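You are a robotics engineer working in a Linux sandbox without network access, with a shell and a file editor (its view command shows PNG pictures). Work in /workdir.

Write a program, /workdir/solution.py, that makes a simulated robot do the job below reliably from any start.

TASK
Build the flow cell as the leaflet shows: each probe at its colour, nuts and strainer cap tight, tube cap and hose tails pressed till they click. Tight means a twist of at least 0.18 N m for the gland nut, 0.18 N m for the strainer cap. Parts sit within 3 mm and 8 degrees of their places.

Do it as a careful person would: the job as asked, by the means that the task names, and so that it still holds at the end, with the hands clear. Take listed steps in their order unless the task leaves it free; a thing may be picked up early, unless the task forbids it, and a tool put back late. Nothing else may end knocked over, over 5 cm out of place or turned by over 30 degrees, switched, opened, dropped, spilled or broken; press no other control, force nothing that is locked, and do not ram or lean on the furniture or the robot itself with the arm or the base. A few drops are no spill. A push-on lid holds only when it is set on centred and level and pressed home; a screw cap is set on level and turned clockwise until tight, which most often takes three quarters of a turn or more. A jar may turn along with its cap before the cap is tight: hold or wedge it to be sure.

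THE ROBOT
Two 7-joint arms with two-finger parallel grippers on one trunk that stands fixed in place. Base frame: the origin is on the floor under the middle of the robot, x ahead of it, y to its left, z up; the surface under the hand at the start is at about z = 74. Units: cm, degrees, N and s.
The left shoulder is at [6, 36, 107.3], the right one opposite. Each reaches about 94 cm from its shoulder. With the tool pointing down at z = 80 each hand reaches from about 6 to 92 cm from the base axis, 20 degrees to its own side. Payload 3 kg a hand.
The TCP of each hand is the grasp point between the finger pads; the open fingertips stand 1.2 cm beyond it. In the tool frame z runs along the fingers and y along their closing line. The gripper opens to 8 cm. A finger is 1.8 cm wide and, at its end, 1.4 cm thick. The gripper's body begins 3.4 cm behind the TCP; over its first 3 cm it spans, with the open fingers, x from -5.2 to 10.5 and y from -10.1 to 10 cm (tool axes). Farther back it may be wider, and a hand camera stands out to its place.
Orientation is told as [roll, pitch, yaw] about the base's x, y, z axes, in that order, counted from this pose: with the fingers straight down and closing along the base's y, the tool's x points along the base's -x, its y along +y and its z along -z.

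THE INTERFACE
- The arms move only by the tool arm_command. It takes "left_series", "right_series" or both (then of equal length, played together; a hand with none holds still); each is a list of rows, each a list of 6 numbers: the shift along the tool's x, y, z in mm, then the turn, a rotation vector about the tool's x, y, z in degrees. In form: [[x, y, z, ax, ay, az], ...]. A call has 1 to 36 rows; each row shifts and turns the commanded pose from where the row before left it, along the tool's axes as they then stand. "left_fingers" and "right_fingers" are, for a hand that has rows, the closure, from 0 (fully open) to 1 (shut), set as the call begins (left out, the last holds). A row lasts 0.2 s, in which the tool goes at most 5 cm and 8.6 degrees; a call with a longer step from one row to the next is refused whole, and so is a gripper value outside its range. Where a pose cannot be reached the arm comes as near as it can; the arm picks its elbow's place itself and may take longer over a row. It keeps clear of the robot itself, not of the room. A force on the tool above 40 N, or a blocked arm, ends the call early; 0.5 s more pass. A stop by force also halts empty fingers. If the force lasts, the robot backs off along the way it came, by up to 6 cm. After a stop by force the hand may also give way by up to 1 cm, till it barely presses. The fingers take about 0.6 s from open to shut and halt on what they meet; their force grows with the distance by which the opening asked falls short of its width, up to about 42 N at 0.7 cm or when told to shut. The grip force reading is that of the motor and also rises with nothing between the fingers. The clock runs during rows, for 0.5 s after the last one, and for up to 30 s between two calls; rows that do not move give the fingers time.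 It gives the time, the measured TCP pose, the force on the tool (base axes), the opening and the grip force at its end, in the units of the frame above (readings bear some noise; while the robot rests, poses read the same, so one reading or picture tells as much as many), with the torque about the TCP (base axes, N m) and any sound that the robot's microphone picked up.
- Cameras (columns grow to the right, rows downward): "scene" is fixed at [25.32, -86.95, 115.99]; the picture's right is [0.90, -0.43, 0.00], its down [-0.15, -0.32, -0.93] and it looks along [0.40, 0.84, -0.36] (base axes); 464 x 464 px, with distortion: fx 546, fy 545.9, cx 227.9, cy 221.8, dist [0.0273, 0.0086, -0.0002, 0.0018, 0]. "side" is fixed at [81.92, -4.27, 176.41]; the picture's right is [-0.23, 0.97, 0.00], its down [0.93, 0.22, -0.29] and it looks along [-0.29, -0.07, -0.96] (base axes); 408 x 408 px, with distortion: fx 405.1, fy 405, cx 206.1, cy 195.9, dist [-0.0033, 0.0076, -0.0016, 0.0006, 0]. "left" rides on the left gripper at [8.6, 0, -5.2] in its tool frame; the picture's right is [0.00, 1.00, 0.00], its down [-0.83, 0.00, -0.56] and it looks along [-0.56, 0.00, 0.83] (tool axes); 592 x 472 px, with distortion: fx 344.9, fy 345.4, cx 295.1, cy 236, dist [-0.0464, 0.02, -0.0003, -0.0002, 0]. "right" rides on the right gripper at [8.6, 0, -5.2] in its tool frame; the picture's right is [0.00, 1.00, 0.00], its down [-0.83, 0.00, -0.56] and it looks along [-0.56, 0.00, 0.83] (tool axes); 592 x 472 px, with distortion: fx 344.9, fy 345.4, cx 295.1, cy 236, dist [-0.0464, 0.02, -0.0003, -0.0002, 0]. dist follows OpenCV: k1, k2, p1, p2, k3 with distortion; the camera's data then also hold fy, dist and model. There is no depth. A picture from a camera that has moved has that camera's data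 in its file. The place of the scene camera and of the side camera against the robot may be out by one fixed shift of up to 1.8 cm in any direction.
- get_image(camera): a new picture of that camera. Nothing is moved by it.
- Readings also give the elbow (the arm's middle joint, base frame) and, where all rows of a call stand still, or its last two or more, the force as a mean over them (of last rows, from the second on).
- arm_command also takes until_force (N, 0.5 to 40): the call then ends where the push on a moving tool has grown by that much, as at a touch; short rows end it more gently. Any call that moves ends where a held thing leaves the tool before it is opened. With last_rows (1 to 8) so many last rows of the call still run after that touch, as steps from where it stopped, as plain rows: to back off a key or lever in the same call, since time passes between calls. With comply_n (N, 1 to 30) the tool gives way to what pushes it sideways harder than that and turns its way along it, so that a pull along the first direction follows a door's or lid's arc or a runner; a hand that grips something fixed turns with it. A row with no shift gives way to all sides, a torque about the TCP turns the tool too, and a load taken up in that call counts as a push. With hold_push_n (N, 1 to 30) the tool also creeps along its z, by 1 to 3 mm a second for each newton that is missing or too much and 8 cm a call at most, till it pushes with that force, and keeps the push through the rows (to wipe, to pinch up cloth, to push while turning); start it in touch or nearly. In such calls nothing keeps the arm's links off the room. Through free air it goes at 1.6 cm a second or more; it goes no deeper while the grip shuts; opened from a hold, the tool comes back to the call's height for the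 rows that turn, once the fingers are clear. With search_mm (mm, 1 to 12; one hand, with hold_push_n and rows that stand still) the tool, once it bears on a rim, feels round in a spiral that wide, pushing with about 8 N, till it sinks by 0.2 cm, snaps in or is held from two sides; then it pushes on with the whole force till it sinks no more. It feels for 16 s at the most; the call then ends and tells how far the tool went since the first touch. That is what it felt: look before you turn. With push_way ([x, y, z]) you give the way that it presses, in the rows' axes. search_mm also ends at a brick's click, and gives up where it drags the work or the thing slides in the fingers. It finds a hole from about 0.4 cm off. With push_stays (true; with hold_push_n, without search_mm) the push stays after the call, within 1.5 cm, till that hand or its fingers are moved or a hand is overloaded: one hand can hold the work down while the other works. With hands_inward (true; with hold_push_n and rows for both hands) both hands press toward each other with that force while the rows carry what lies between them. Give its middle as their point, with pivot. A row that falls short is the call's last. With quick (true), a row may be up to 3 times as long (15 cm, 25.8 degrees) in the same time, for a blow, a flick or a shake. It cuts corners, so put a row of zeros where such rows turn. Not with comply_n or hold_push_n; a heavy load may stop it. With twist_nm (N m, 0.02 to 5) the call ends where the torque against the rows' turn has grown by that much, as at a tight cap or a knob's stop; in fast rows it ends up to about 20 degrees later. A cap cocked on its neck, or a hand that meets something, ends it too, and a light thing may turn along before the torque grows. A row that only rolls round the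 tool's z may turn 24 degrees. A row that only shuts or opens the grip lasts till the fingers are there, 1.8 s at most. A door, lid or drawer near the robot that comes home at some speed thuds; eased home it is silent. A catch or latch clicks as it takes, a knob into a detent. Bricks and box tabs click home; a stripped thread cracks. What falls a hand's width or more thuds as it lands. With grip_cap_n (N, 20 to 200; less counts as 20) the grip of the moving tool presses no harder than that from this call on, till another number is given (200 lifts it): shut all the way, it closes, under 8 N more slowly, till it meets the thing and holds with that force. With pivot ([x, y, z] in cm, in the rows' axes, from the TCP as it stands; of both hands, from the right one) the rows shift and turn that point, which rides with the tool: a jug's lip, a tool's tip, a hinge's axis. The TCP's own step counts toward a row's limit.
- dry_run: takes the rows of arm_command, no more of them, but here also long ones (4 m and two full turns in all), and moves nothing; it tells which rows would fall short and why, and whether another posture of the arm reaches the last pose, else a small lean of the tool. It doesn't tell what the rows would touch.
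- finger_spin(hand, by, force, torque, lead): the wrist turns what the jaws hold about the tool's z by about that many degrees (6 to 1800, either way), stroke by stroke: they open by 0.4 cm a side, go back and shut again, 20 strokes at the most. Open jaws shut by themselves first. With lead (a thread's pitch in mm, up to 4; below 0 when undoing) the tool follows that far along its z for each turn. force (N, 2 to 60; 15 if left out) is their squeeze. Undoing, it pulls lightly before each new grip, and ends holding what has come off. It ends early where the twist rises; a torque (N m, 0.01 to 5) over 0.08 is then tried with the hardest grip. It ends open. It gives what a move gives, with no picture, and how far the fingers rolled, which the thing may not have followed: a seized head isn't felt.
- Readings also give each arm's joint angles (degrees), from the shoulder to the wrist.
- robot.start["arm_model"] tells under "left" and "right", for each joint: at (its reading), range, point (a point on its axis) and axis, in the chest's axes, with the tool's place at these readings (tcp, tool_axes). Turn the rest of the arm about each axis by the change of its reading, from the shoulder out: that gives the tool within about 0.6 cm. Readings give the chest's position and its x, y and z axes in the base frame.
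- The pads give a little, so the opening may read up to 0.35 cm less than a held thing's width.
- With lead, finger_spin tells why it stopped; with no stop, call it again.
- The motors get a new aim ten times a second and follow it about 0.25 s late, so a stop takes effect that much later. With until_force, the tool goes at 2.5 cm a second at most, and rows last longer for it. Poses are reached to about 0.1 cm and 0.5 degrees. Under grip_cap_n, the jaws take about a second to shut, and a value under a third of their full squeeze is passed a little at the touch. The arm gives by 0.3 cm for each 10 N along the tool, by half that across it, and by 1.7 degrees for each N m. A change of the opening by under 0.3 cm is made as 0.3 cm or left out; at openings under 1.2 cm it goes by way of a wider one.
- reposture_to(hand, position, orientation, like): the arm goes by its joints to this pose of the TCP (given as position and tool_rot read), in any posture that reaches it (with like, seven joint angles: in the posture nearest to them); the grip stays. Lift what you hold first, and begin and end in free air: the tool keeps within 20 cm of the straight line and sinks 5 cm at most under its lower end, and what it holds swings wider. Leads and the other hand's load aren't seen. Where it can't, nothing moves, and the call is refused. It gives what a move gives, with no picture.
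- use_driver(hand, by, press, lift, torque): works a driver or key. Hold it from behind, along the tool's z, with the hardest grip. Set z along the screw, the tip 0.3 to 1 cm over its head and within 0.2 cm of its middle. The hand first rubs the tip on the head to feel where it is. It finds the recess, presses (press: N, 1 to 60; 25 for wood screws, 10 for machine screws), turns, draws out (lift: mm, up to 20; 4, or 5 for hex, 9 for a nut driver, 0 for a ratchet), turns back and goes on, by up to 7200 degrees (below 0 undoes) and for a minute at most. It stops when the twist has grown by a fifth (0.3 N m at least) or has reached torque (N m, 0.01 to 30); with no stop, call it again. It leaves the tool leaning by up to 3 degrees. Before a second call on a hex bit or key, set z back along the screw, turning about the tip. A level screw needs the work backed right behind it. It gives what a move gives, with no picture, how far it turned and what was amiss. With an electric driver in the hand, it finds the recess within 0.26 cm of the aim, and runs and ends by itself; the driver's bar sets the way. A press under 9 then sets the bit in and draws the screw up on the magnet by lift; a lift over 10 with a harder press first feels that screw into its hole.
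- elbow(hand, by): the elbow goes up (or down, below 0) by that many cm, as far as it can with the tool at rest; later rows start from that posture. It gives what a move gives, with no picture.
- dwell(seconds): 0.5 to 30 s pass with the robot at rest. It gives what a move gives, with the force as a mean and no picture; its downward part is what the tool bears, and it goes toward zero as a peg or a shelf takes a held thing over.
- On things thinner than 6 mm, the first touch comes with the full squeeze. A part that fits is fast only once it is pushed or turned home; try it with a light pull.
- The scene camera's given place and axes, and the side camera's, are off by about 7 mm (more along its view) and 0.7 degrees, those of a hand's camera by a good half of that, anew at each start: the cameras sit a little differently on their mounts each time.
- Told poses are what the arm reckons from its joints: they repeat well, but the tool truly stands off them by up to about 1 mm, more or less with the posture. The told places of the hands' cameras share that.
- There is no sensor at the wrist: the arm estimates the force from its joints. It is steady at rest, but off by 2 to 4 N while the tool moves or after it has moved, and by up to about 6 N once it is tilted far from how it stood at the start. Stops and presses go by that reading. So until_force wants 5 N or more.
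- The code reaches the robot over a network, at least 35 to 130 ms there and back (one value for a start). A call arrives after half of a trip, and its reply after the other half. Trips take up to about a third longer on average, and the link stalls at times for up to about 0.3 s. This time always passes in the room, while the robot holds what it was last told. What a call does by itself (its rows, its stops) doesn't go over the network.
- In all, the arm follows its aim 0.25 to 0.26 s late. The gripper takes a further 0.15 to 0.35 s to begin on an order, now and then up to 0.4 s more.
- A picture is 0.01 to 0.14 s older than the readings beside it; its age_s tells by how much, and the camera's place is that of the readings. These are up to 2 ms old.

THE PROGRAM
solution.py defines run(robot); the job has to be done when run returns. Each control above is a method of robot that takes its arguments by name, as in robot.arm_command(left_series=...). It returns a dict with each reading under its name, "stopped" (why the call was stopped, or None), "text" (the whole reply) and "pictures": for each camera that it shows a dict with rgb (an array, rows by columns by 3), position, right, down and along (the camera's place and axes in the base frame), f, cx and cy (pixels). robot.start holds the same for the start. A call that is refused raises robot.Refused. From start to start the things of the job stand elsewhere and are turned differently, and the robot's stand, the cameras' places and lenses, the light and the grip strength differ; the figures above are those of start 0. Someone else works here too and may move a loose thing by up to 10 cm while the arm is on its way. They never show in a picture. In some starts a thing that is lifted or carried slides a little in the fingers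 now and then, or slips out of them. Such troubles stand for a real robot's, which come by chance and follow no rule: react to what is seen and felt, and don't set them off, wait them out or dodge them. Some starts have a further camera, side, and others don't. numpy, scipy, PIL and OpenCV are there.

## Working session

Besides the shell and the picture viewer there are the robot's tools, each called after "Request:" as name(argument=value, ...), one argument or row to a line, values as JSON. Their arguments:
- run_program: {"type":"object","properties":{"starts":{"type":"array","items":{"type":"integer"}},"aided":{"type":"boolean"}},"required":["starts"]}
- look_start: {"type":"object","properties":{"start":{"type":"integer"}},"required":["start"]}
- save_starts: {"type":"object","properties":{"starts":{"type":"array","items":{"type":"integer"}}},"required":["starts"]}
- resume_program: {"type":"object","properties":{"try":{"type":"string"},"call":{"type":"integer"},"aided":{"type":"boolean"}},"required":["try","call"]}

Start 0 reads:
time_s: 0.0
left_position: [56.38, 23.09, 104.19]
left_tool_rot: [0.0, 0.0, 0.0]
left_ft_force: [0.0, 0.0, 0.0]
left_ft_torque: [0.0, 0.0, 0.0]
left_finger_gap: 8.0
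left_finger_force: 0.0
left_joint angles: [10.0, -2.9, 4.4, 126.5, 0.3, 56.4, 14.2]
left_elbow: [12.42, 34.19, 139.29]
right_position: [61.9, -28.97, 107.46]
right_tool_rot: [0.0, -0.1, 0.1]
right_ft_force: [0.0, 0.0, 0.0]
right_ft_torque: [0.0, 0.0, 0.0]
right_finger_gap: 8.0
right_finger_force: 0.0
right_joint angles: [5.0, 2.5, 2.2, 114.9, -0.1, 62.5, 7.1]
right_elbow: [15.51, -34.79, 138.51]
chest position: [0.0, 0.0, 107.3]
chest axes: [[1.0, 0.0004, 0.0], [-0.0004, 1.0, 0.0], [0.0, 0.0, 1.0]]
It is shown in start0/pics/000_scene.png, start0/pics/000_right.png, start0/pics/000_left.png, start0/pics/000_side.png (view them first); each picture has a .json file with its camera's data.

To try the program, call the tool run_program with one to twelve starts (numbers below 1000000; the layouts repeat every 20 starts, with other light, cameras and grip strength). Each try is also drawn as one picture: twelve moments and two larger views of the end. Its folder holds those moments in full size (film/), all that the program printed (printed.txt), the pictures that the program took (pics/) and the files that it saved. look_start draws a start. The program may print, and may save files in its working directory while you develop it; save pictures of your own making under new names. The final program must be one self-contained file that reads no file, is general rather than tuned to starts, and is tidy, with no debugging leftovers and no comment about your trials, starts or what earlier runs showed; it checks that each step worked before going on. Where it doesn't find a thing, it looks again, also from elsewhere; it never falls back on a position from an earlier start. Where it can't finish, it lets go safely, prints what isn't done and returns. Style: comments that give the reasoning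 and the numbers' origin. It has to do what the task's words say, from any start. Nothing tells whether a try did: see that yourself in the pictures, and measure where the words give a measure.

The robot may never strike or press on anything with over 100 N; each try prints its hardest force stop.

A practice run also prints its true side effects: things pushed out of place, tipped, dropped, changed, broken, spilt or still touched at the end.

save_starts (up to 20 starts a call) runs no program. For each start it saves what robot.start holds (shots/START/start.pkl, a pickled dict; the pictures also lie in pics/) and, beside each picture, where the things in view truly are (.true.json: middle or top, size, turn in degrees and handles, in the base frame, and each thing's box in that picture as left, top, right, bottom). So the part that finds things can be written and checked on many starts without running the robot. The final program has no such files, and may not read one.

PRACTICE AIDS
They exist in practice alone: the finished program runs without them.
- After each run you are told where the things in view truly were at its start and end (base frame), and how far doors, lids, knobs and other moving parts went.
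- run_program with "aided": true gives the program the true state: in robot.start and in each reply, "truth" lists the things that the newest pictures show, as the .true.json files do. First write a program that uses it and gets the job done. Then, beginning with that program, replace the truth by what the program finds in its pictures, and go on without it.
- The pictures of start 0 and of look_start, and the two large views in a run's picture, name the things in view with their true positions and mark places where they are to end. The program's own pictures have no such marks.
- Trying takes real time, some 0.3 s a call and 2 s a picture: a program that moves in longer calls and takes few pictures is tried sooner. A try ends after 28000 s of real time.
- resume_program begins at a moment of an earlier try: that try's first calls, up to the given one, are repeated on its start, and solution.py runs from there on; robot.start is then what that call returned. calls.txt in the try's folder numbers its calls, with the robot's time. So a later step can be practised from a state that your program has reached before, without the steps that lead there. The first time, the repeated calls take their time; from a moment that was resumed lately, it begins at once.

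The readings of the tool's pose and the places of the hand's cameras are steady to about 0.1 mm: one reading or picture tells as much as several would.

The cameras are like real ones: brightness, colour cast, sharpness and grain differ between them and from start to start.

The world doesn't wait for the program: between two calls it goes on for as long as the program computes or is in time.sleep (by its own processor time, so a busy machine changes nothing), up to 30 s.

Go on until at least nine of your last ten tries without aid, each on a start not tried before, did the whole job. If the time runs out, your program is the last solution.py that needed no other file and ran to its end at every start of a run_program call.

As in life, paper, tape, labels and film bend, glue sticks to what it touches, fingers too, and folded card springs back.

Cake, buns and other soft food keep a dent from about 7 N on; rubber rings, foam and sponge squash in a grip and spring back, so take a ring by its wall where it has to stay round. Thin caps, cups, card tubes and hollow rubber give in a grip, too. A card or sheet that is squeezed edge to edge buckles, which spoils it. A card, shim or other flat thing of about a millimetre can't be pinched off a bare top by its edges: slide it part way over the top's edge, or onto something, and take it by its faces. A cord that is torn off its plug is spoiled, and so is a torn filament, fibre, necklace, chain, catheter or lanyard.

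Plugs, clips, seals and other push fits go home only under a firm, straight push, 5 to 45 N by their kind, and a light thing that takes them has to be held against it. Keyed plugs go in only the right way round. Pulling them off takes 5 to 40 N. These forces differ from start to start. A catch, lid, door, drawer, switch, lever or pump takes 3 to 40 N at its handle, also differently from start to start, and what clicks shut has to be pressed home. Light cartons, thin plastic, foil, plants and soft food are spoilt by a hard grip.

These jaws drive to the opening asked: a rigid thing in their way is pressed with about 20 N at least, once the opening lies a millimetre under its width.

```bash
cd /workdir; ls -laR . | head -50; nproc; free -g; python3 -c "import numpy, scipy, cv2, PIL; print(numpy.__version__, scipy.__version__, cv2.__version__, PIL.__version__)"; python3 --version; for f in start0/pics/*.json; do echo $f; cat $f; echo; done
```

```text
.:
total 16
drwxr-xr-x  4 agent agent 4096 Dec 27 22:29 .
drwxr-xr-x 22 root  root  4096 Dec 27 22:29 ..
drwxr-xr-x  2 agent agent 4096 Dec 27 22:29 pics
drwxr-xr-x  3 agent agent 4096 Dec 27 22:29 start0

./pics:
total 8
drwxr-xr-x 2 agent agent 4096 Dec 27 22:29 .
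drwxr-xr-x 4 agent agent 4096 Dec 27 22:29 ..

./start0:
total 12
drwxr-xr-x 3 agent agent 4096 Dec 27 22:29 .
drwxr-xr-x 4 agent agent 4096 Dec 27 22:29 ..
drwxr-xr-x 2 agent agent 4096 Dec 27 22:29 pics

./start0/pics:
total 1232
drwxr-xr-x 2 agent agent   4096 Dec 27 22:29 .
drwxr-xr-x 3 agent agent   4096 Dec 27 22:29 ..
-rw-r--r-- 1 agent agent    270 Jan  1  1970 000_left.json
-rw-r--r-- 1 agent agent 292035 Jan  1  1970 000_left.png
-rw-r--r-- 1 agent agent    272 Jan  1  1970 000_right.json
-rw-r--r-- 1 agent agent 415510 Jan  1  1970 000_right.png
-rw-r--r-- 1 agent agent    274 Jan  1  1970 000_scene.json
-rw-r--r-- 1 agent agent 289674 Jan  1  1970 000_scene.png
-rw-r--r-- 1 agent agent    274 Jan  1  1970 000_side.json
-rw-r--r-- 1 agent agent 233079 Jan  1  1970 000_side.png
2
               total        used        free      shared  buff/cache   available
Mem:               3           0           3           0           0           3
Swap:              0           0           0
2.3.5 1.16.1 4.12.0 12.3.0
Python 3.13.15
start0/pics/000_left.json
{"position": [47.78, 23.06, 109.4], "right": [-0.0012, 1.0, 0.0001], "down": [0.8274, 0.0009, 0.5616], "along": [0.5616, 0.0008, -0.8274], "f": 344.9, "cx": 295.1, "cy": 236.0, "fy": 345.4, "dist": [-0.0464, 0.02, -0.0003, -0.0002, 0], "model": "radial", "age_s": 0.027}
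start0/pics/000_right.json
{"position": [53.26, -29.07, 112.72], "right": [-0.0033, 1.0, 0.0003], "down": [0.8267, 0.0025, 0.5627], "along": [0.5627, 0.0021, -0.8267], "f": 344.9, "cx": 295.1, "cy": 236.0, "fy": 345.4, "dist": [-0.0464, 0.02, -0.0003, -0.0002, 0], "model": "radial", "age_s": 0.051}
start0/pics/000_scene.json
{"position": [25.32, -86.95, 115.99], "right": [0.9035, -0.4286, 0.0], "down": [-0.1523, -0.3211, -0.9347], "along": [0.4006, 0.8445, -0.3554], "f": 546.0, "cx": 227.9, "cy": 221.8, "fy": 545.9, "dist": [0.0273, 0.0086, -0.0002, 0.0018, 0], "model": "radial", "age_s": 0.07}
start0/pics/000_side.json
{"position": [81.92, -4.27, 176.41], "right": [-0.2258, 0.9742, 0.0], "down": [0.9313, 0.2158, -0.2933], "along": [-0.2858, -0.0662, -0.956], "f": 405.1, "cx": 206.1, "cy": 195.9, "fy": 405.0, "dist": [-0.0033, 0.0076, -0.0016, 0.0006, 0], "model": "radial", "age_s": 0.097}
```

View /workdir/start0/pics/000_scene.png

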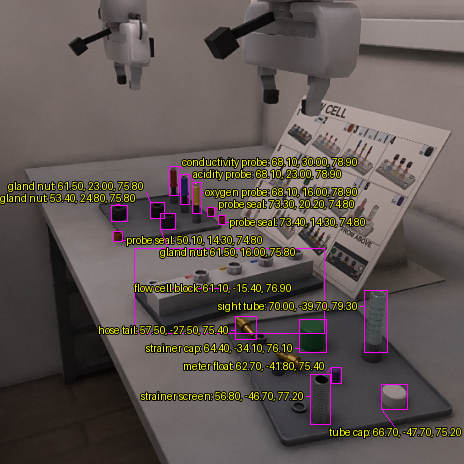

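View /workdir/start0/pics/000_right.png

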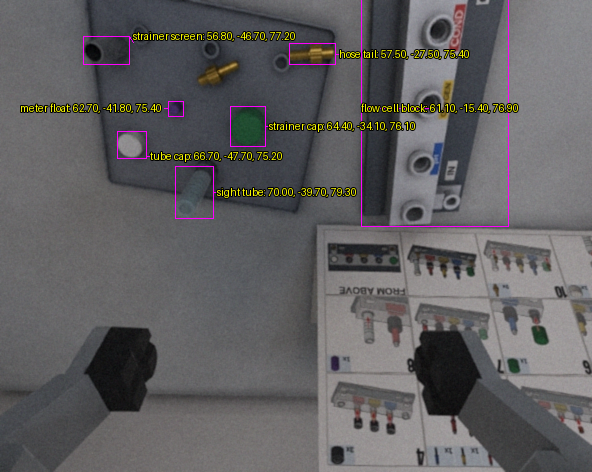

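View /workdir/start0/pics/000_left.png

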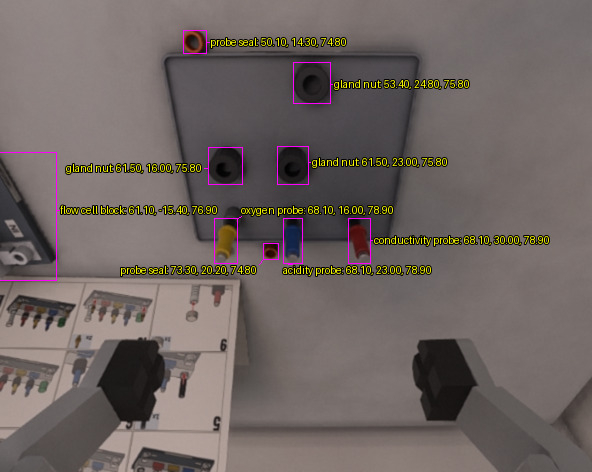

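View /workdir/start0/pics/000_side.png

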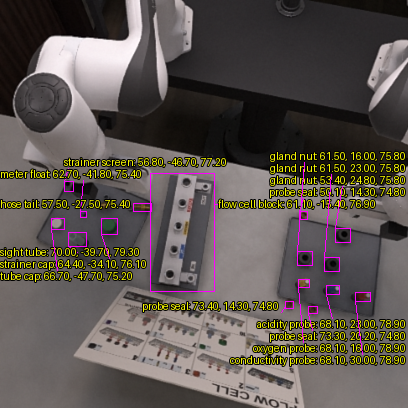

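Request:
save_starts(
  starts=[0,1,2,3,4,5,6,7,8,9,10,11,12,13,14,15,16,17,18,19],
)

```text
shots/0: start.pkl, pics/000_scene.true.json, pics/000_right.true.json, pics/000_left.true.json, pics/000_side.true.json
shots/1: start.pkl, pics/000_scene.true.json, pics/000_right.true.json, pics/000_left.true.json, pics/000_side.true.json
shots/2: start.pkl, pics/000_scene.true.json, pics/000_right.true.json, pics/000_left.true.json, pics/000_side.true.json
shots/3: start.pkl, pics/000_scene.true.json, pics/000_right.true.json, pics/000_left.true.json, pics/000_side.true.json
shots/4: start.pkl, pics/000_scene.true.json, pics/000_right.true.json, pics/000_left.true.json, pics/000_side.true.json
shots/5: start.pkl, pics/000_scene.true.json, pics/000_right.true.json, pics/000_left.true.json, pics/000_side.true.json
shots/6: start.pkl, pics/000_scene.true.json, pics/000_right.true.json, pics/000_left.true.json, pics/000_side.true.json
shots/7: start.pkl, pics/000_scene.true.json, pics/000_right.true.json, pics/000_left.true.json, pics/000_side.true.json
shots/8: start.pkl, pics/000_scene.true.json, pics/000_right.true.json, pics/000_left.true.json, pics/000_side.true.json
shots/9: start.pkl, pics/000_scene.true.json, pics/000_right.true.json, pics/000_left.true.json, pics/000_side.true.json
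shots/10: start.pkl, pics/000_scene.true.json, pics/000_right.true.json, pics/000_left.true.json, pics/000_side.true.json
shots/11: start.pkl, pics/000_scene.true.json, pics/000_right.true.json, pics/000_left.true.json, pics/000_side.true.json
shots/12: start.pkl, pics/000_scene.true.json, pics/000_right.true.json, pics/000_left.true.json, pics/000_side.true.json
shots/13: start.pkl, pics/000_scene.true.json, pics/000_right.true.json, pics/000_left.true.json, pics/000_side.true.json
shots/14: start.pkl, pics/000_scene.true.json, pics/000_right.true.json, pics/000_left.true.json, pics/000_side.true.json
shots/15: start.pkl, pics/000_scene.true.json, pics/000_right.true.json, pics/000_left.true.json, pics/000_side.true.json
shots/16: start.pkl, pics/000_scene.true.json, pics/000_right.true.json, pics/000_left.true.json, pics/000_side.true.json
shots/17: start.pkl, pics/000_scene.true.json, pics/000_right.true.json, pics/000_left.true.json, pics/000_side.true.json
shots/18: start.pkl, pics/000_scene.true.json, pics/000_right.true.json, pics/000_left.true.json, pics/000_side.true.json
shots/19: start.pkl, pics/000_scene.true.json, pics/000_right.true.json, pics/000_left.true.json, pics/000_side.true.json
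```

```bash
cd /workdir; ls -la shots/0 shots/0/pics; for f in shots/0/pics/*.true.json; do echo $f; cat $f; echo; done; python3 -c "
import pickle
s=pickle.load(open('shots/0/start.pkl','rb'))
for k,v in s.items():
    if k=='pictures':
        for c,p in v.items(): print(c,{a:(b if a!='rgb' else b.shape) for a,b in p.items()})
    else: print(k, repr(v))
"
```

```text
shots/0:
total 2776
drwxr-xr-x  3 agent agent    4096 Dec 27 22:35 .
drwxr-xr-x 22 agent agent    4096 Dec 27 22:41 ..
drwxr-xr-x  2 agent agent    4096 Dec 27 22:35 pics
-rw-r--r--  1 agent agent 2827263 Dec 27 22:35 start.pkl

shots/0/pics:
total 1224
drwxr-xr-x 2 agent agent   4096 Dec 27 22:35 .
drwxr-xr-x 3 agent agent   4096 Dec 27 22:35 ..
-rw-r--r-- 1 agent agent    270 Jan  1  1970 000_left.json
-rw-r--r-- 1 agent agent 289455 Jan  1  1970 000_left.png
-rw-r--r-- 1 agent agent   2429 Jan  1  1970 000_left.true.json
-rw-r--r-- 1 agent agent    272 Jan  1  1970 000_right.json
-rw-r--r-- 1 agent agent 432604 Jan  1  1970 000_right.png
-rw-r--r-- 1 agent agent   2370 Jan  1  1970 000_right.true.json
-rw-r--r-- 1 agent agent    274 Jan  1  1970 000_scene.json
-rw-r--r-- 1 agent agent 273390 Jan  1  1970 000_scene.png
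-rw-r--r-- 1 agent agent   2637 Jan  1  1970 000_scene.true.json
-rw-r--r-- 1 agent agent    274 Jan  1  1970 000_side.json
-rw-r--r-- 1 agent agent 211959 Jan  1  1970 000_side.png
-rw-r--r-- 1 agent agent   2629 Jan  1  1970 000_side.true.json
shots/0/pics/000_left.true.json
{"time_s": 0.0, "things": [{"name": "flow cell block", "centre": [61.1, -15.4, 76.9], "size": [29.0, 12.0, 5.8], "yaw": -176.0, "tilt": 0, "foot_top_z": [74.0, 79.8], "box": [-6, 152, 56, 280]}, {"name": "probe seal", "centre": [73.4, 14.3, 74.8], "size": [1.7, 1.7, 1.6], "yaw": -16.0, "tilt": 0, "foot_top_z": [74.0, 75.6]}, {"name": "acidity probe", "centre": [68.1, 23.0, 78.9], "size": [2.0, 2.0, 8.9], "yaw": -90.0, "tilt": 0, "foot_top_z": [74.5, 83.4], "box": [283, 218, 302, 263]}, {"name": "probe seal", "centre": [73.3, 20.2, 74.8], "size": [1.7, 1.7, 1.6], "yaw": -6.0, "tilt": 0, "foot_top_z": [74.0, 75.6], "box": [263, 243, 278, 259]}, {"name": "oxygen probe", "centre": [68.1, 16.0, 78.9], "size": [2.0, 2.0, 8.9], "yaw": -90.0, "tilt": 0, "foot_top_z": [74.5, 83.4], "box": [214, 218, 237, 263]}, {"name": "probe seal", "centre": [50.1, 14.3, 74.8], "size": [1.7, 1.7, 1.6], "yaw": -169.0, "tilt": 0, "foot_top_z": [74.0, 75.6], "box": [183, 30, 206, 53]}, {"name": "conductivity probe", "centre": [68.1, 30.0, 78.9], "size": [2.0, 2.0, 8.9], "yaw": -90.0, "tilt": 0, "foot_top_z": [74.5, 83.4], "box": [348, 218, 370, 263]}, {"name": "strainer screen", "centre": [56.8, -46.7, 77.2], "size": [1.8, 1.8, 5.4], "yaw": -89.0, "tilt": 0, "foot_top_z": [74.5, 79.9]}, {"name": "sight tube", "centre": [70.0, -39.7, 79.3], "size": [2.0, 2.0, 9.6], "yaw": -100.0, "tilt": 0, "foot_top_z": [74.5, 84.1]}, {"name": "meter float", "centre": [62.7, -41.8, 75.4], "size": [1.1, 1.1, 1.8], "yaw": 70.0, "tilt": 0, "foot_top_z":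 [74.5, 76.3]}, {"name": "gland nut", "centre": [53.4, 24.8, 75.8], "size": [3.2, 3.2, 2.6], "yaw": -176.0, "tilt": 0, "foot_top_z": [74.5, 77.1], "box": [293, 62, 330, 103]}, {"name": "gland nut", "centre": [61.5, 23.0, 75.8], "size": [3.2, 3.2, 2.6], "yaw": -90.0, "tilt": 0, "foot_top_z": [74.5, 77.1], "box": [277, 146, 308, 184]}, {"name": "gland nut", "centre": [61.5, 16.0, 75.8], "size": [3.2, 3.2, 2.6], "yaw": -90.0, "tilt": 0, "foot_top_z": [74.5, 77.1], "box": [208, 147, 242, 184]}, {"name": "strainer cap", "centre": [64.4, -34.1, 76.1], "size": [3.4, 3.4, 3.2], "yaw": -100.0, "tilt": 0, "foot_top_z": [74.5, 77.7]}, {"name": "tube cap", "centre": [66.7, -47.7, 75.2], "size": [2.7, 2.7, 1.5], "yaw": 179.0, "tilt": 0, "foot_top_z": [74.5, 76.0]}, {"name": "hose tail", "centre": [57.5, -27.5, 75.4], "size": [1.8, 1.8, 4.4], "yaw": -160.0, "tilt": 96, "foot_top_z": [74.0, 76.8]}]}
shots/0/pics/000_right.true.json
{"time_s": 0.0, "things": [{"name": "flow cell block", "centre": [61.1, -15.4, 76.9], "size": [29.0, 12.0, 5.8], "yaw": -176.0, "tilt": 0, "foot_top_z": [74.0, 79.8], "box": [361, -8, 508, 226]}, {"name": "probe seal", "centre": [73.4, 14.3, 74.8], "size": [1.7, 1.7, 1.6], "yaw": -16.0, "tilt": 0, "foot_top_z": [74.0, 75.6]}, {"name": "acidity probe", "centre": [68.1, 23.0, 78.9], "size": [2.0, 2.0, 8.9], "yaw": -90.0, "tilt": 0, "foot_top_z": [74.5, 83.4]}, {"name": "probe seal", "centre": [73.3, 20.2, 74.8], "size": [1.7, 1.7, 1.6], "yaw": -6.0, "tilt": 0, "foot_top_z": [74.0, 75.6]}, {"name": "oxygen probe", "centre": [68.1, 16.0, 78.9], "size": [2.0, 2.0, 8.9], "yaw": -90.0, "tilt": 0, "foot_top_z": [74.5, 83.4]}, {"name": "probe seal", "centre": [50.1, 14.3, 74.8], "size": [1.7, 1.7, 1.6], "yaw": -169.0, "tilt": 0, "foot_top_z": [74.0, 75.6]}, {"name":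 "conductivity probe", "centre": [68.1, 30.0, 78.9], "size": [2.0, 2.0, 8.9], "yaw": -90.0, "tilt": 0, "foot_top_z": [74.5, 83.4]}, {"name": "strainer screen", "centre": [56.8, -46.7, 77.2], "size": [1.8, 1.8, 5.4], "yaw": -89.0, "tilt": 0, "foot_top_z": [74.5, 79.9], "box": [83, 36, 129, 64]}, {"name": "sight tube", "centre": [70.0, -39.7, 79.3], "size": [2.0, 2.0, 9.6], "yaw": -100.0, "tilt": 0, "foot_top_z": [74.5, 84.1], "box": [175, 166, 213, 218]}, {"name": "meter float", "centre": [62.7, -41.8, 75.4], "size": [1.1, 1.1, 1.8], "yaw": 70.0, "tilt": 0, "foot_top_z": [74.5, 76.3], "box": [168, 101, 183, 116]}, {"name": "gland nut", "centre": [53.4, 24.8, 75.8], "size": [3.2, 3.2, 2.6], "yaw": -176.0, "tilt": 0, "foot_top_z": [74.5, 77.1]}, {"name": "gland nut", "centre": [61.5, 23.0, 75.8], "size": [3.2, 3.2, 2.6], "yaw": -90.0, "tilt": 0, "foot_top_z": [74.5, 77.1]}, {"name": "gland nut", "centre": [61.5, 16.0, 75.8], "size": [3.2, 3.2, 2.6], "yaw": -90.0, "tilt": 0, "foot_top_z": [74.5, 77.1]}, {"name": "strainer cap", "centre": [64.4, -34.1, 76.1], "size": [3.4, 3.4, 3.2], "yaw": -100.0, "tilt": 0, "foot_top_z": [74.5, 77.7], "box": [230, 106, 265, 146]}, {"name": "tube cap", "centre": [66.7, -47.7, 75.2], "size": [2.7, 2.7, 1.5], "yaw": 179.0, "tilt": 0, "foot_top_z": [74.5, 76.0], "box": [117, 131, 146, 158]}, {"name": "hose tail", "centre": [57.5, -27.5, 75.4], "size": [1.8, 1.8, 4.4], "yaw": -160.0, "tilt": 96, "foot_top_z": [74.0, 76.8], "box": [289, 43, 335, 64]}]}
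shots/0/pics/000_scene.true.json
{"time_s": 0.0, "things": [{"name": "flow cell block", "centre": [61.1, -15.4, 76.9], "size": [29.0, 12.0, 5.8], "yaw": -176.0, "tilt": 0, "foot_top_z": [74.0, 79.8], "box": [134, 248, 324, 333]}, {"name": "probe seal", "centre": [73.4, 14.3, 74.8], "size": [1.7, 1.7, 1.6], "yaw": -16.0, "tilt": 0, "foot_top_z": [74.0, 75.6], "box": [218, 215, 225, 224]}, {"name": "acidity probe", "centre": [68.1, 23.0, 78.9], "size": [2.0, 2.0, 8.9], "yaw": -90.0, "tilt": 0, "foot_top_z": [74.5, 83.4], "box": [180, 174, 189, 204]}, {"name": "probe seal", "centre": [73.3, 20.2, 74.8], "size": [1.7, 1.7, 1.6], "yaw": -6.0, "tilt": 0, "foot_top_z": [74.0, 75.6], "box": [207, 207, 214, 216]}, {"name": "oxygen probe", "centre": [68.1, 16.0, 78.9], "size": [2.0, 2.0, 8.9], "yaw": -90.0, "tilt": 0, "foot_top_z": [74.5, 83.4], "box": [192, 182, 201, 213]}, {"name": "probe seal", "centre": [50.1, 14.3, 74.8], "size": [1.7, 1.7, 1.6], "yaw": -169.0, "tilt": 0, "foot_top_z": [74.0, 75.6], "box": [113, 231, 122, 241]}, {"name": "conductivity probe", "centre": [68.1, 30.0, 78.9], "size": [2.0, 2.0, 8.9], "yaw": -90.0, "tilt": 0, "foot_top_z": [74.5, 83.4], "box": [169, 166, 178, 195]}, {"name": "strainer screen", "centre": [56.8, -46.7, 77.2], "size": [1.8, 1.8, 5.4], "yaw": -89.0, "tilt": 0, "foot_top_z": [74.5, 79.9], "box": [310, 374, 330, 424]}, {"name": "sight tube", "centre": [70.0, -39.7, 79.3], "size": [2.0, 2.0, 9.6], "yaw": -100.0, "tilt": 0, "foot_top_z": [74.5, 84.1], "box": [364, 290, 387, 352]}, {"name": "meter float", "centre": [62.7, -41.8, 75.4], "size": [1.1, 1.1, 1.8], "yaw": 70.0, "tilt": 0, "foot_top_z": [74.5, 76.3], "box": [331, 367, 341, 383]}, {"name": "gland nut", "centre": [53.4, 24.8, 75.8], "size": [3.2, 3.2, 2.6], "yaw": -176.0, "tilt":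 0, "foot_top_z": [74.5, 77.1], "box": [111, 205, 127, 221]}, {"name": "gland nut", "centre": [61.5, 23.0, 75.8], "size": [3.2, 3.2, 2.6], "yaw": -90.0, "tilt": 0, "foot_top_z": [74.5, 77.1], "box": [150, 202, 164, 218]}, {"name": "gland nut", "centre": [61.5, 16.0, 75.8], "size": [3.2, 3.2, 2.6], "yaw": -90.0, "tilt": 0, "foot_top_z": [74.5, 77.1], "box": [160, 213, 175, 229]}, {"name": "strainer cap", "centre": [64.4, -34.1, 76.1], "size": [3.4, 3.4, 3.2], "yaw": -100.0, "tilt": 0, "foot_top_z": [74.5, 77.7], "box": [299, 319, 326, 352]}, {"name": "tube cap", "centre": [66.7, -47.7, 75.2], "size": [2.7, 2.7, 1.5], "yaw": 179.0, "tilt": 0, "foot_top_z": [74.5, 76.0], "box": [381, 384, 407, 409]}, {"name": "hose tail", "centre": [57.5, -27.5, 75.4], "size": [1.8, 1.8, 4.4], "yaw": -160.0, "tilt": 96, "foot_top_z": [74.0, 76.8], "box": [235, 316, 256, 339]}]}
shots/0/pics/000_side.true.json
{"time_s": 0.0, "things": [{"name": "flow cell block", "centre": [61.1, -15.4, 76.9], "size": [29.0, 12.0, 5.8], "yaw": -176.0, "tilt": 0, "foot_top_z": [74.0, 79.8], "box": [150, 173, 214, 291]}, {"name": "probe seal", "centre": [73.4, 14.3, 74.8], "size": [1.7, 1.7, 1.6], "yaw": -16.0, "tilt": 0, "foot_top_z": [74.0, 75.6], "box": [285, 301, 293, 308]}, {"name": "acidity probe", "centre": [68.1, 23.0, 78.9], "size": [2.0, 2.0, 8.9], "yaw": -90.0, "tilt": 0, "foot_top_z": [74.5, 83.4], "box": [326, 285, 339, 294]}, {"name": "probe seal", "centre": [73.3, 20.2, 74.8], "size": [1.7, 1.7, 1.6], "yaw": -6.0, "tilt": 0, "foot_top_z": [74.0, 75.6], "box": [308, 306, 317, 313]}, {"name": "oxygen probe", "centre": [68.1, 16.0, 78.9], "size": [2.0, 2.0, 8.9], "yaw": -90.0, "tilt": 0, "foot_top_z": [74.5, 83.4], "box": [298, 279, 309, 287]}, {"name": "probe seal", "centre": [50.1, 14.3, 74.8],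 "size": [1.7, 1.7, 1.6], "yaw": -169.0, "tilt": 0, "foot_top_z": [74.0, 75.6], "box": [299, 211, 307, 219]}, {"name": "conductivity probe", "centre": [68.1, 30.0, 78.9], "size": [2.0, 2.0, 8.9], "yaw": -90.0, "tilt": 0, "foot_top_z": [74.5, 83.4], "box": [355, 292, 370, 301]}, {"name": "strainer screen", "centre": [56.8, -46.7, 77.2], "size": [1.8, 1.8, 5.4], "yaw": -89.0, "tilt": 0, "foot_top_z": [74.5, 79.9], "box": [64, 181, 73, 191]}, {"name": "sight tube", "centre": [70.0, -39.7, 79.3], "size": [2.0, 2.0, 9.6], "yaw": -100.0, "tilt": 0, "foot_top_z": [74.5, 84.1], "box": [68, 232, 86, 246]}, {"name": "meter float", "centre": [62.7, -41.8, 75.4], "size": [1.1, 1.1, 1.8], "yaw": 70.0, "tilt": 0, "foot_top_z": [74.5, 76.3], "box": [80, 211, 86, 217]}, {"name": "gland nut", "centre": [53.4, 24.8, 75.8], "size": [3.2, 3.2, 2.6], "yaw": -176.0, "tilt": 0, "foot_top_z": [74.5, 77.1], "box": [335, 228, 350, 242]}, {"name": "gland nut", "centre": [61.5, 23.0, 75.8], "size": [3.2, 3.2, 2.6], "yaw": -90.0, "tilt": 0, "foot_top_z": [74.5, 77.1], "box": [324, 257, 339, 271]}, {"name": "gland nut", "centre": [61.5, 16.0, 75.8], "size": [3.2, 3.2, 2.6], "yaw": -90.0, "tilt": 0, "foot_top_z": [74.5, 77.1], "box": [297, 251, 312, 265]}, {"name": "strainer cap", "centre": [64.4, -34.1, 76.1], "size": [3.4, 3.4, 3.2], "yaw": -100.0, "tilt": 0, "foot_top_z": [74.5, 77.7], "box": [101, 218, 117, 234]}, {"name": "tube cap", "centre": [66.7, -47.7, 75.2], "size": [2.7, 2.7, 1.5], "yaw": 179.0, "tilt": 0, "foot_top_z": [74.5, 76.0], "box": [51, 218, 64, 229]}, {"name": "hose tail", "centre": [57.5, -27.5, 75.4], "size": [1.8, 1.8, 4.4], "yaw": -160.0, "tilt": 96, "foot_top_z": [74.0, 76.8], "box": [133, 203, 151, 211]}]}
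stopped None
text 'time_s: 0.0\nleft_position: [56.38, 23.09, 104.19]\nleft_tool_rot: [0.0, 0.0, 0.0]\nleft_ft_force: [0.0, 0.0, 0.0]\nleft_ft_torque: [0.0, 0.0, 0.0]\nleft_finger_gap: 8.0\nleft_finger_force: 0.0\nleft_joint angles: [10.0, -2.9, 4.4, 126.5, 0.3, 56.4, 14.2]\nleft_elbow: [12.42, 34.19, 139.29]\nright_position: [61.9, -28.97, 107.46]\nright_tool_rot: [0.0, -0.1, 0.1]\nright_ft_force: [0.0, 0.0, 0.0]\nright_ft_torque: [0.0, 0.0, 0.0]\nright_finger_gap: 8.0\nright_finger_force: 0.0\nright_joint angles: [5.0, 2.5, 2.2, 114.9, -0.1, 62.5, 7.1]\nright_elbow: [15.51, -34.79, 138.51]\nchest position: [0.0, 0.0, 107.3]\nchest axes: [[1.0, 0.0004, 0.0], [-0.0004, 1.0, 0.0], [0.0, 0.0, 1.0]]'
time_s 0.0
left_position [56.38, 23.09, 104.19]
left_tool_rot [0.0, 0.0, 0.0]
left_ft_force [0.0, 0.0, 0.0]
left_ft_torque [0.0, 0.0, 0.0]
left_finger_gap 8.0
left_finger_force 0.0
left_joint angles [10.0, -2.9, 4.4, 126.5, 0.3, 56.4, 14.2]
left_elbow [12.42, 34.19, 139.29]
right_position [61.9, -28.97, 107.46]
right_tool_rot [0.0, -0.1, 0.1]
right_ft_force [0.0, 0.0, 0.0]
right_ft_torque [0.0, 0.0, 0.0]
right_finger_gap 8.0
right_finger_force 0.0
right_joint angles [5.0, 2.5, 2.2, 114.9, -0.1, 62.5, 7.1]
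right_elbow [15.51, -34.79, 138.51]
chest position [0.0, 0.0, 107.3]
chest axes [[1.0, 0.0004, 0.0], [-0.0004, 1.0, 0.0], [0.0, 0.0, 1.0]]
scene {'position': array([ 25.32, -86.95, 115.99]), 'right': array([ 0.9035, -0.4286,  0.    ]), 'down': array([-0.1523, -0.3211, -0.9347]), 'along': array([ 0.4006,  0.8445, -0.3554]), 'f': 546.0, 'cx': 227.9, 'cy': 221.8, 'fy': 545.9, 'dist': array([ 0.0273,  0.0086, -0.0002,  0.0018,  0.    ]), 'model': 'radial', 'age_s': 0.07, 'rgb': (464, 464, 3)}
right {'position': array([ 53.26, -29.07, 112.72]), 'right': array([-3.3e-03,  1.0e+00,  3.0e-04]), 'down': array([0.8267, 0.0025, 0.5627]), 'along': array([ 0.5627,  0.0021, -0.8267]), 'f': 344.9, 'cx': 295.1, 'cy': 236.0, 'fy': 345.4, 'dist': array([-0.0464,  0.02  , -0.0003, -0.0002,  0.    ]), 'model': 'radial', 'age_s': 0.051, 'rgb': (472, 592, 3)}
left {'position': array([ 47.78,  23.06, 109.4 ]), 'right': array([-1.2e-03,  1.0e+00,  1.0e-04]), 'down': array([0.8274, 0.0009, 0.5616]), 'along': array([ 5.616e-01,  8.000e-04, -8.274e-01]), 'f': 344.9, 'cx': 295.1, 'cy': 236.0, 'fy': 345.4, 'dist': array([-0.0464,  0.02  , -0.0003, -0.0002,  0.    ]), 'model': 'radial', 'age_s': 0.027, 'rgb': (472, 592, 3)}
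side {'position': array([ 81.92,  -4.27, 176.41]), 'right': array([-0.2258,  0.9742,  0.    ]), 'down': array([ 0.9313,  0.2158, -0.2933]), 'along': array([-0.2858, -0.0662, -0.956 ]), 'f': 405.1, 'cx': 206.1, 'cy': 195.9, 'fy': 405.0, 'dist': array([-0.0033,  0.0076, -0.0016,  0.0006,  0.    ]), 'model': 'radial', 'age_s': 0.097, 'rgb': (408, 408, 3)}
arm_model {'left': {'at': [9.95, -2.86, 4.4, 126.46, 0.27, 56.38, 14.2], 'range': [[-164.0, 164.0], [-99.0, 99.0], [-164.0, 164.0], [6.0, 174.0], [-164.0, 164.0], [-33.0, 179.0], [-209.0, 119.0]], 'point': [[6.0, 36.0, 0.0], [6.0, 36.0, 0.0], [4.45, 36.27, 31.56], [12.43, 34.23, 31.97], [47.85, 25.22, 17.59], [47.85, 25.22, 17.59], [56.38, 23.06, 6.89]], 'axis': [[0.0, 0.0, -1.0], [0.1728, 0.985, 0.0], [0.0491, -0.0086, -0.9988], [0.2479, 0.9688, 0.0038], [-0.8074, 0.2044, 0.5535], [0.2453, 0.9694, -0.0001], [-0.0003, 0.0002, 1.0]], 'slides': [False, False, False, False, False, False, False], 'tcp': [56.39, 23.06, -3.11], 'tool_axes': [[-1.0, -0.0001, -0.0003], [-0.0001, 1.0, -0.0002], [0.0003, -0.0002, -1.0]]}, 'right': {'at': [4.97, 2.47, 2.18, 114.94, -0.08, 62.52, 7.09], 'range': [[-164.0, 164.0], [-99.0, 99.0], [-164.0, 164.0], [6.0, 174.0], [-164.0, 164.0], [-33.0, 179.0], [-209.0, 119.0]], 'point': [[6.0, -36.0, 0.0], [6.0, -36.0, 0.0], [7.36, -35.88, 31.57], [15.53, -34.85, 31.22], [53.12, -30.12, 20.86], [53.12, -30.12, 20.86], [61.87, -29.01, 10.17]], 'axis': [[0.0, 0.0, 1.0], [-0.0867, 0.9962, 0.0], [0.0429, 0.0037, 0.9991], [-0.1246, 0.9922, 0.0016], [0.8807, 0.1114, -0.4603], [-0.1253, 0.9921, 0.0003], [0.0012, 0.0005, -1.0]], 'slides': [False, False, False, False, False, False, False], 'tcp': [61.88, -29.0, 0.17], 'tool_axes': [[-1.0, -0.0019, -0.0012], [-0.0019, 1.0, 0.0005], [0.0012, 0.0005, -1.0]]}}
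```

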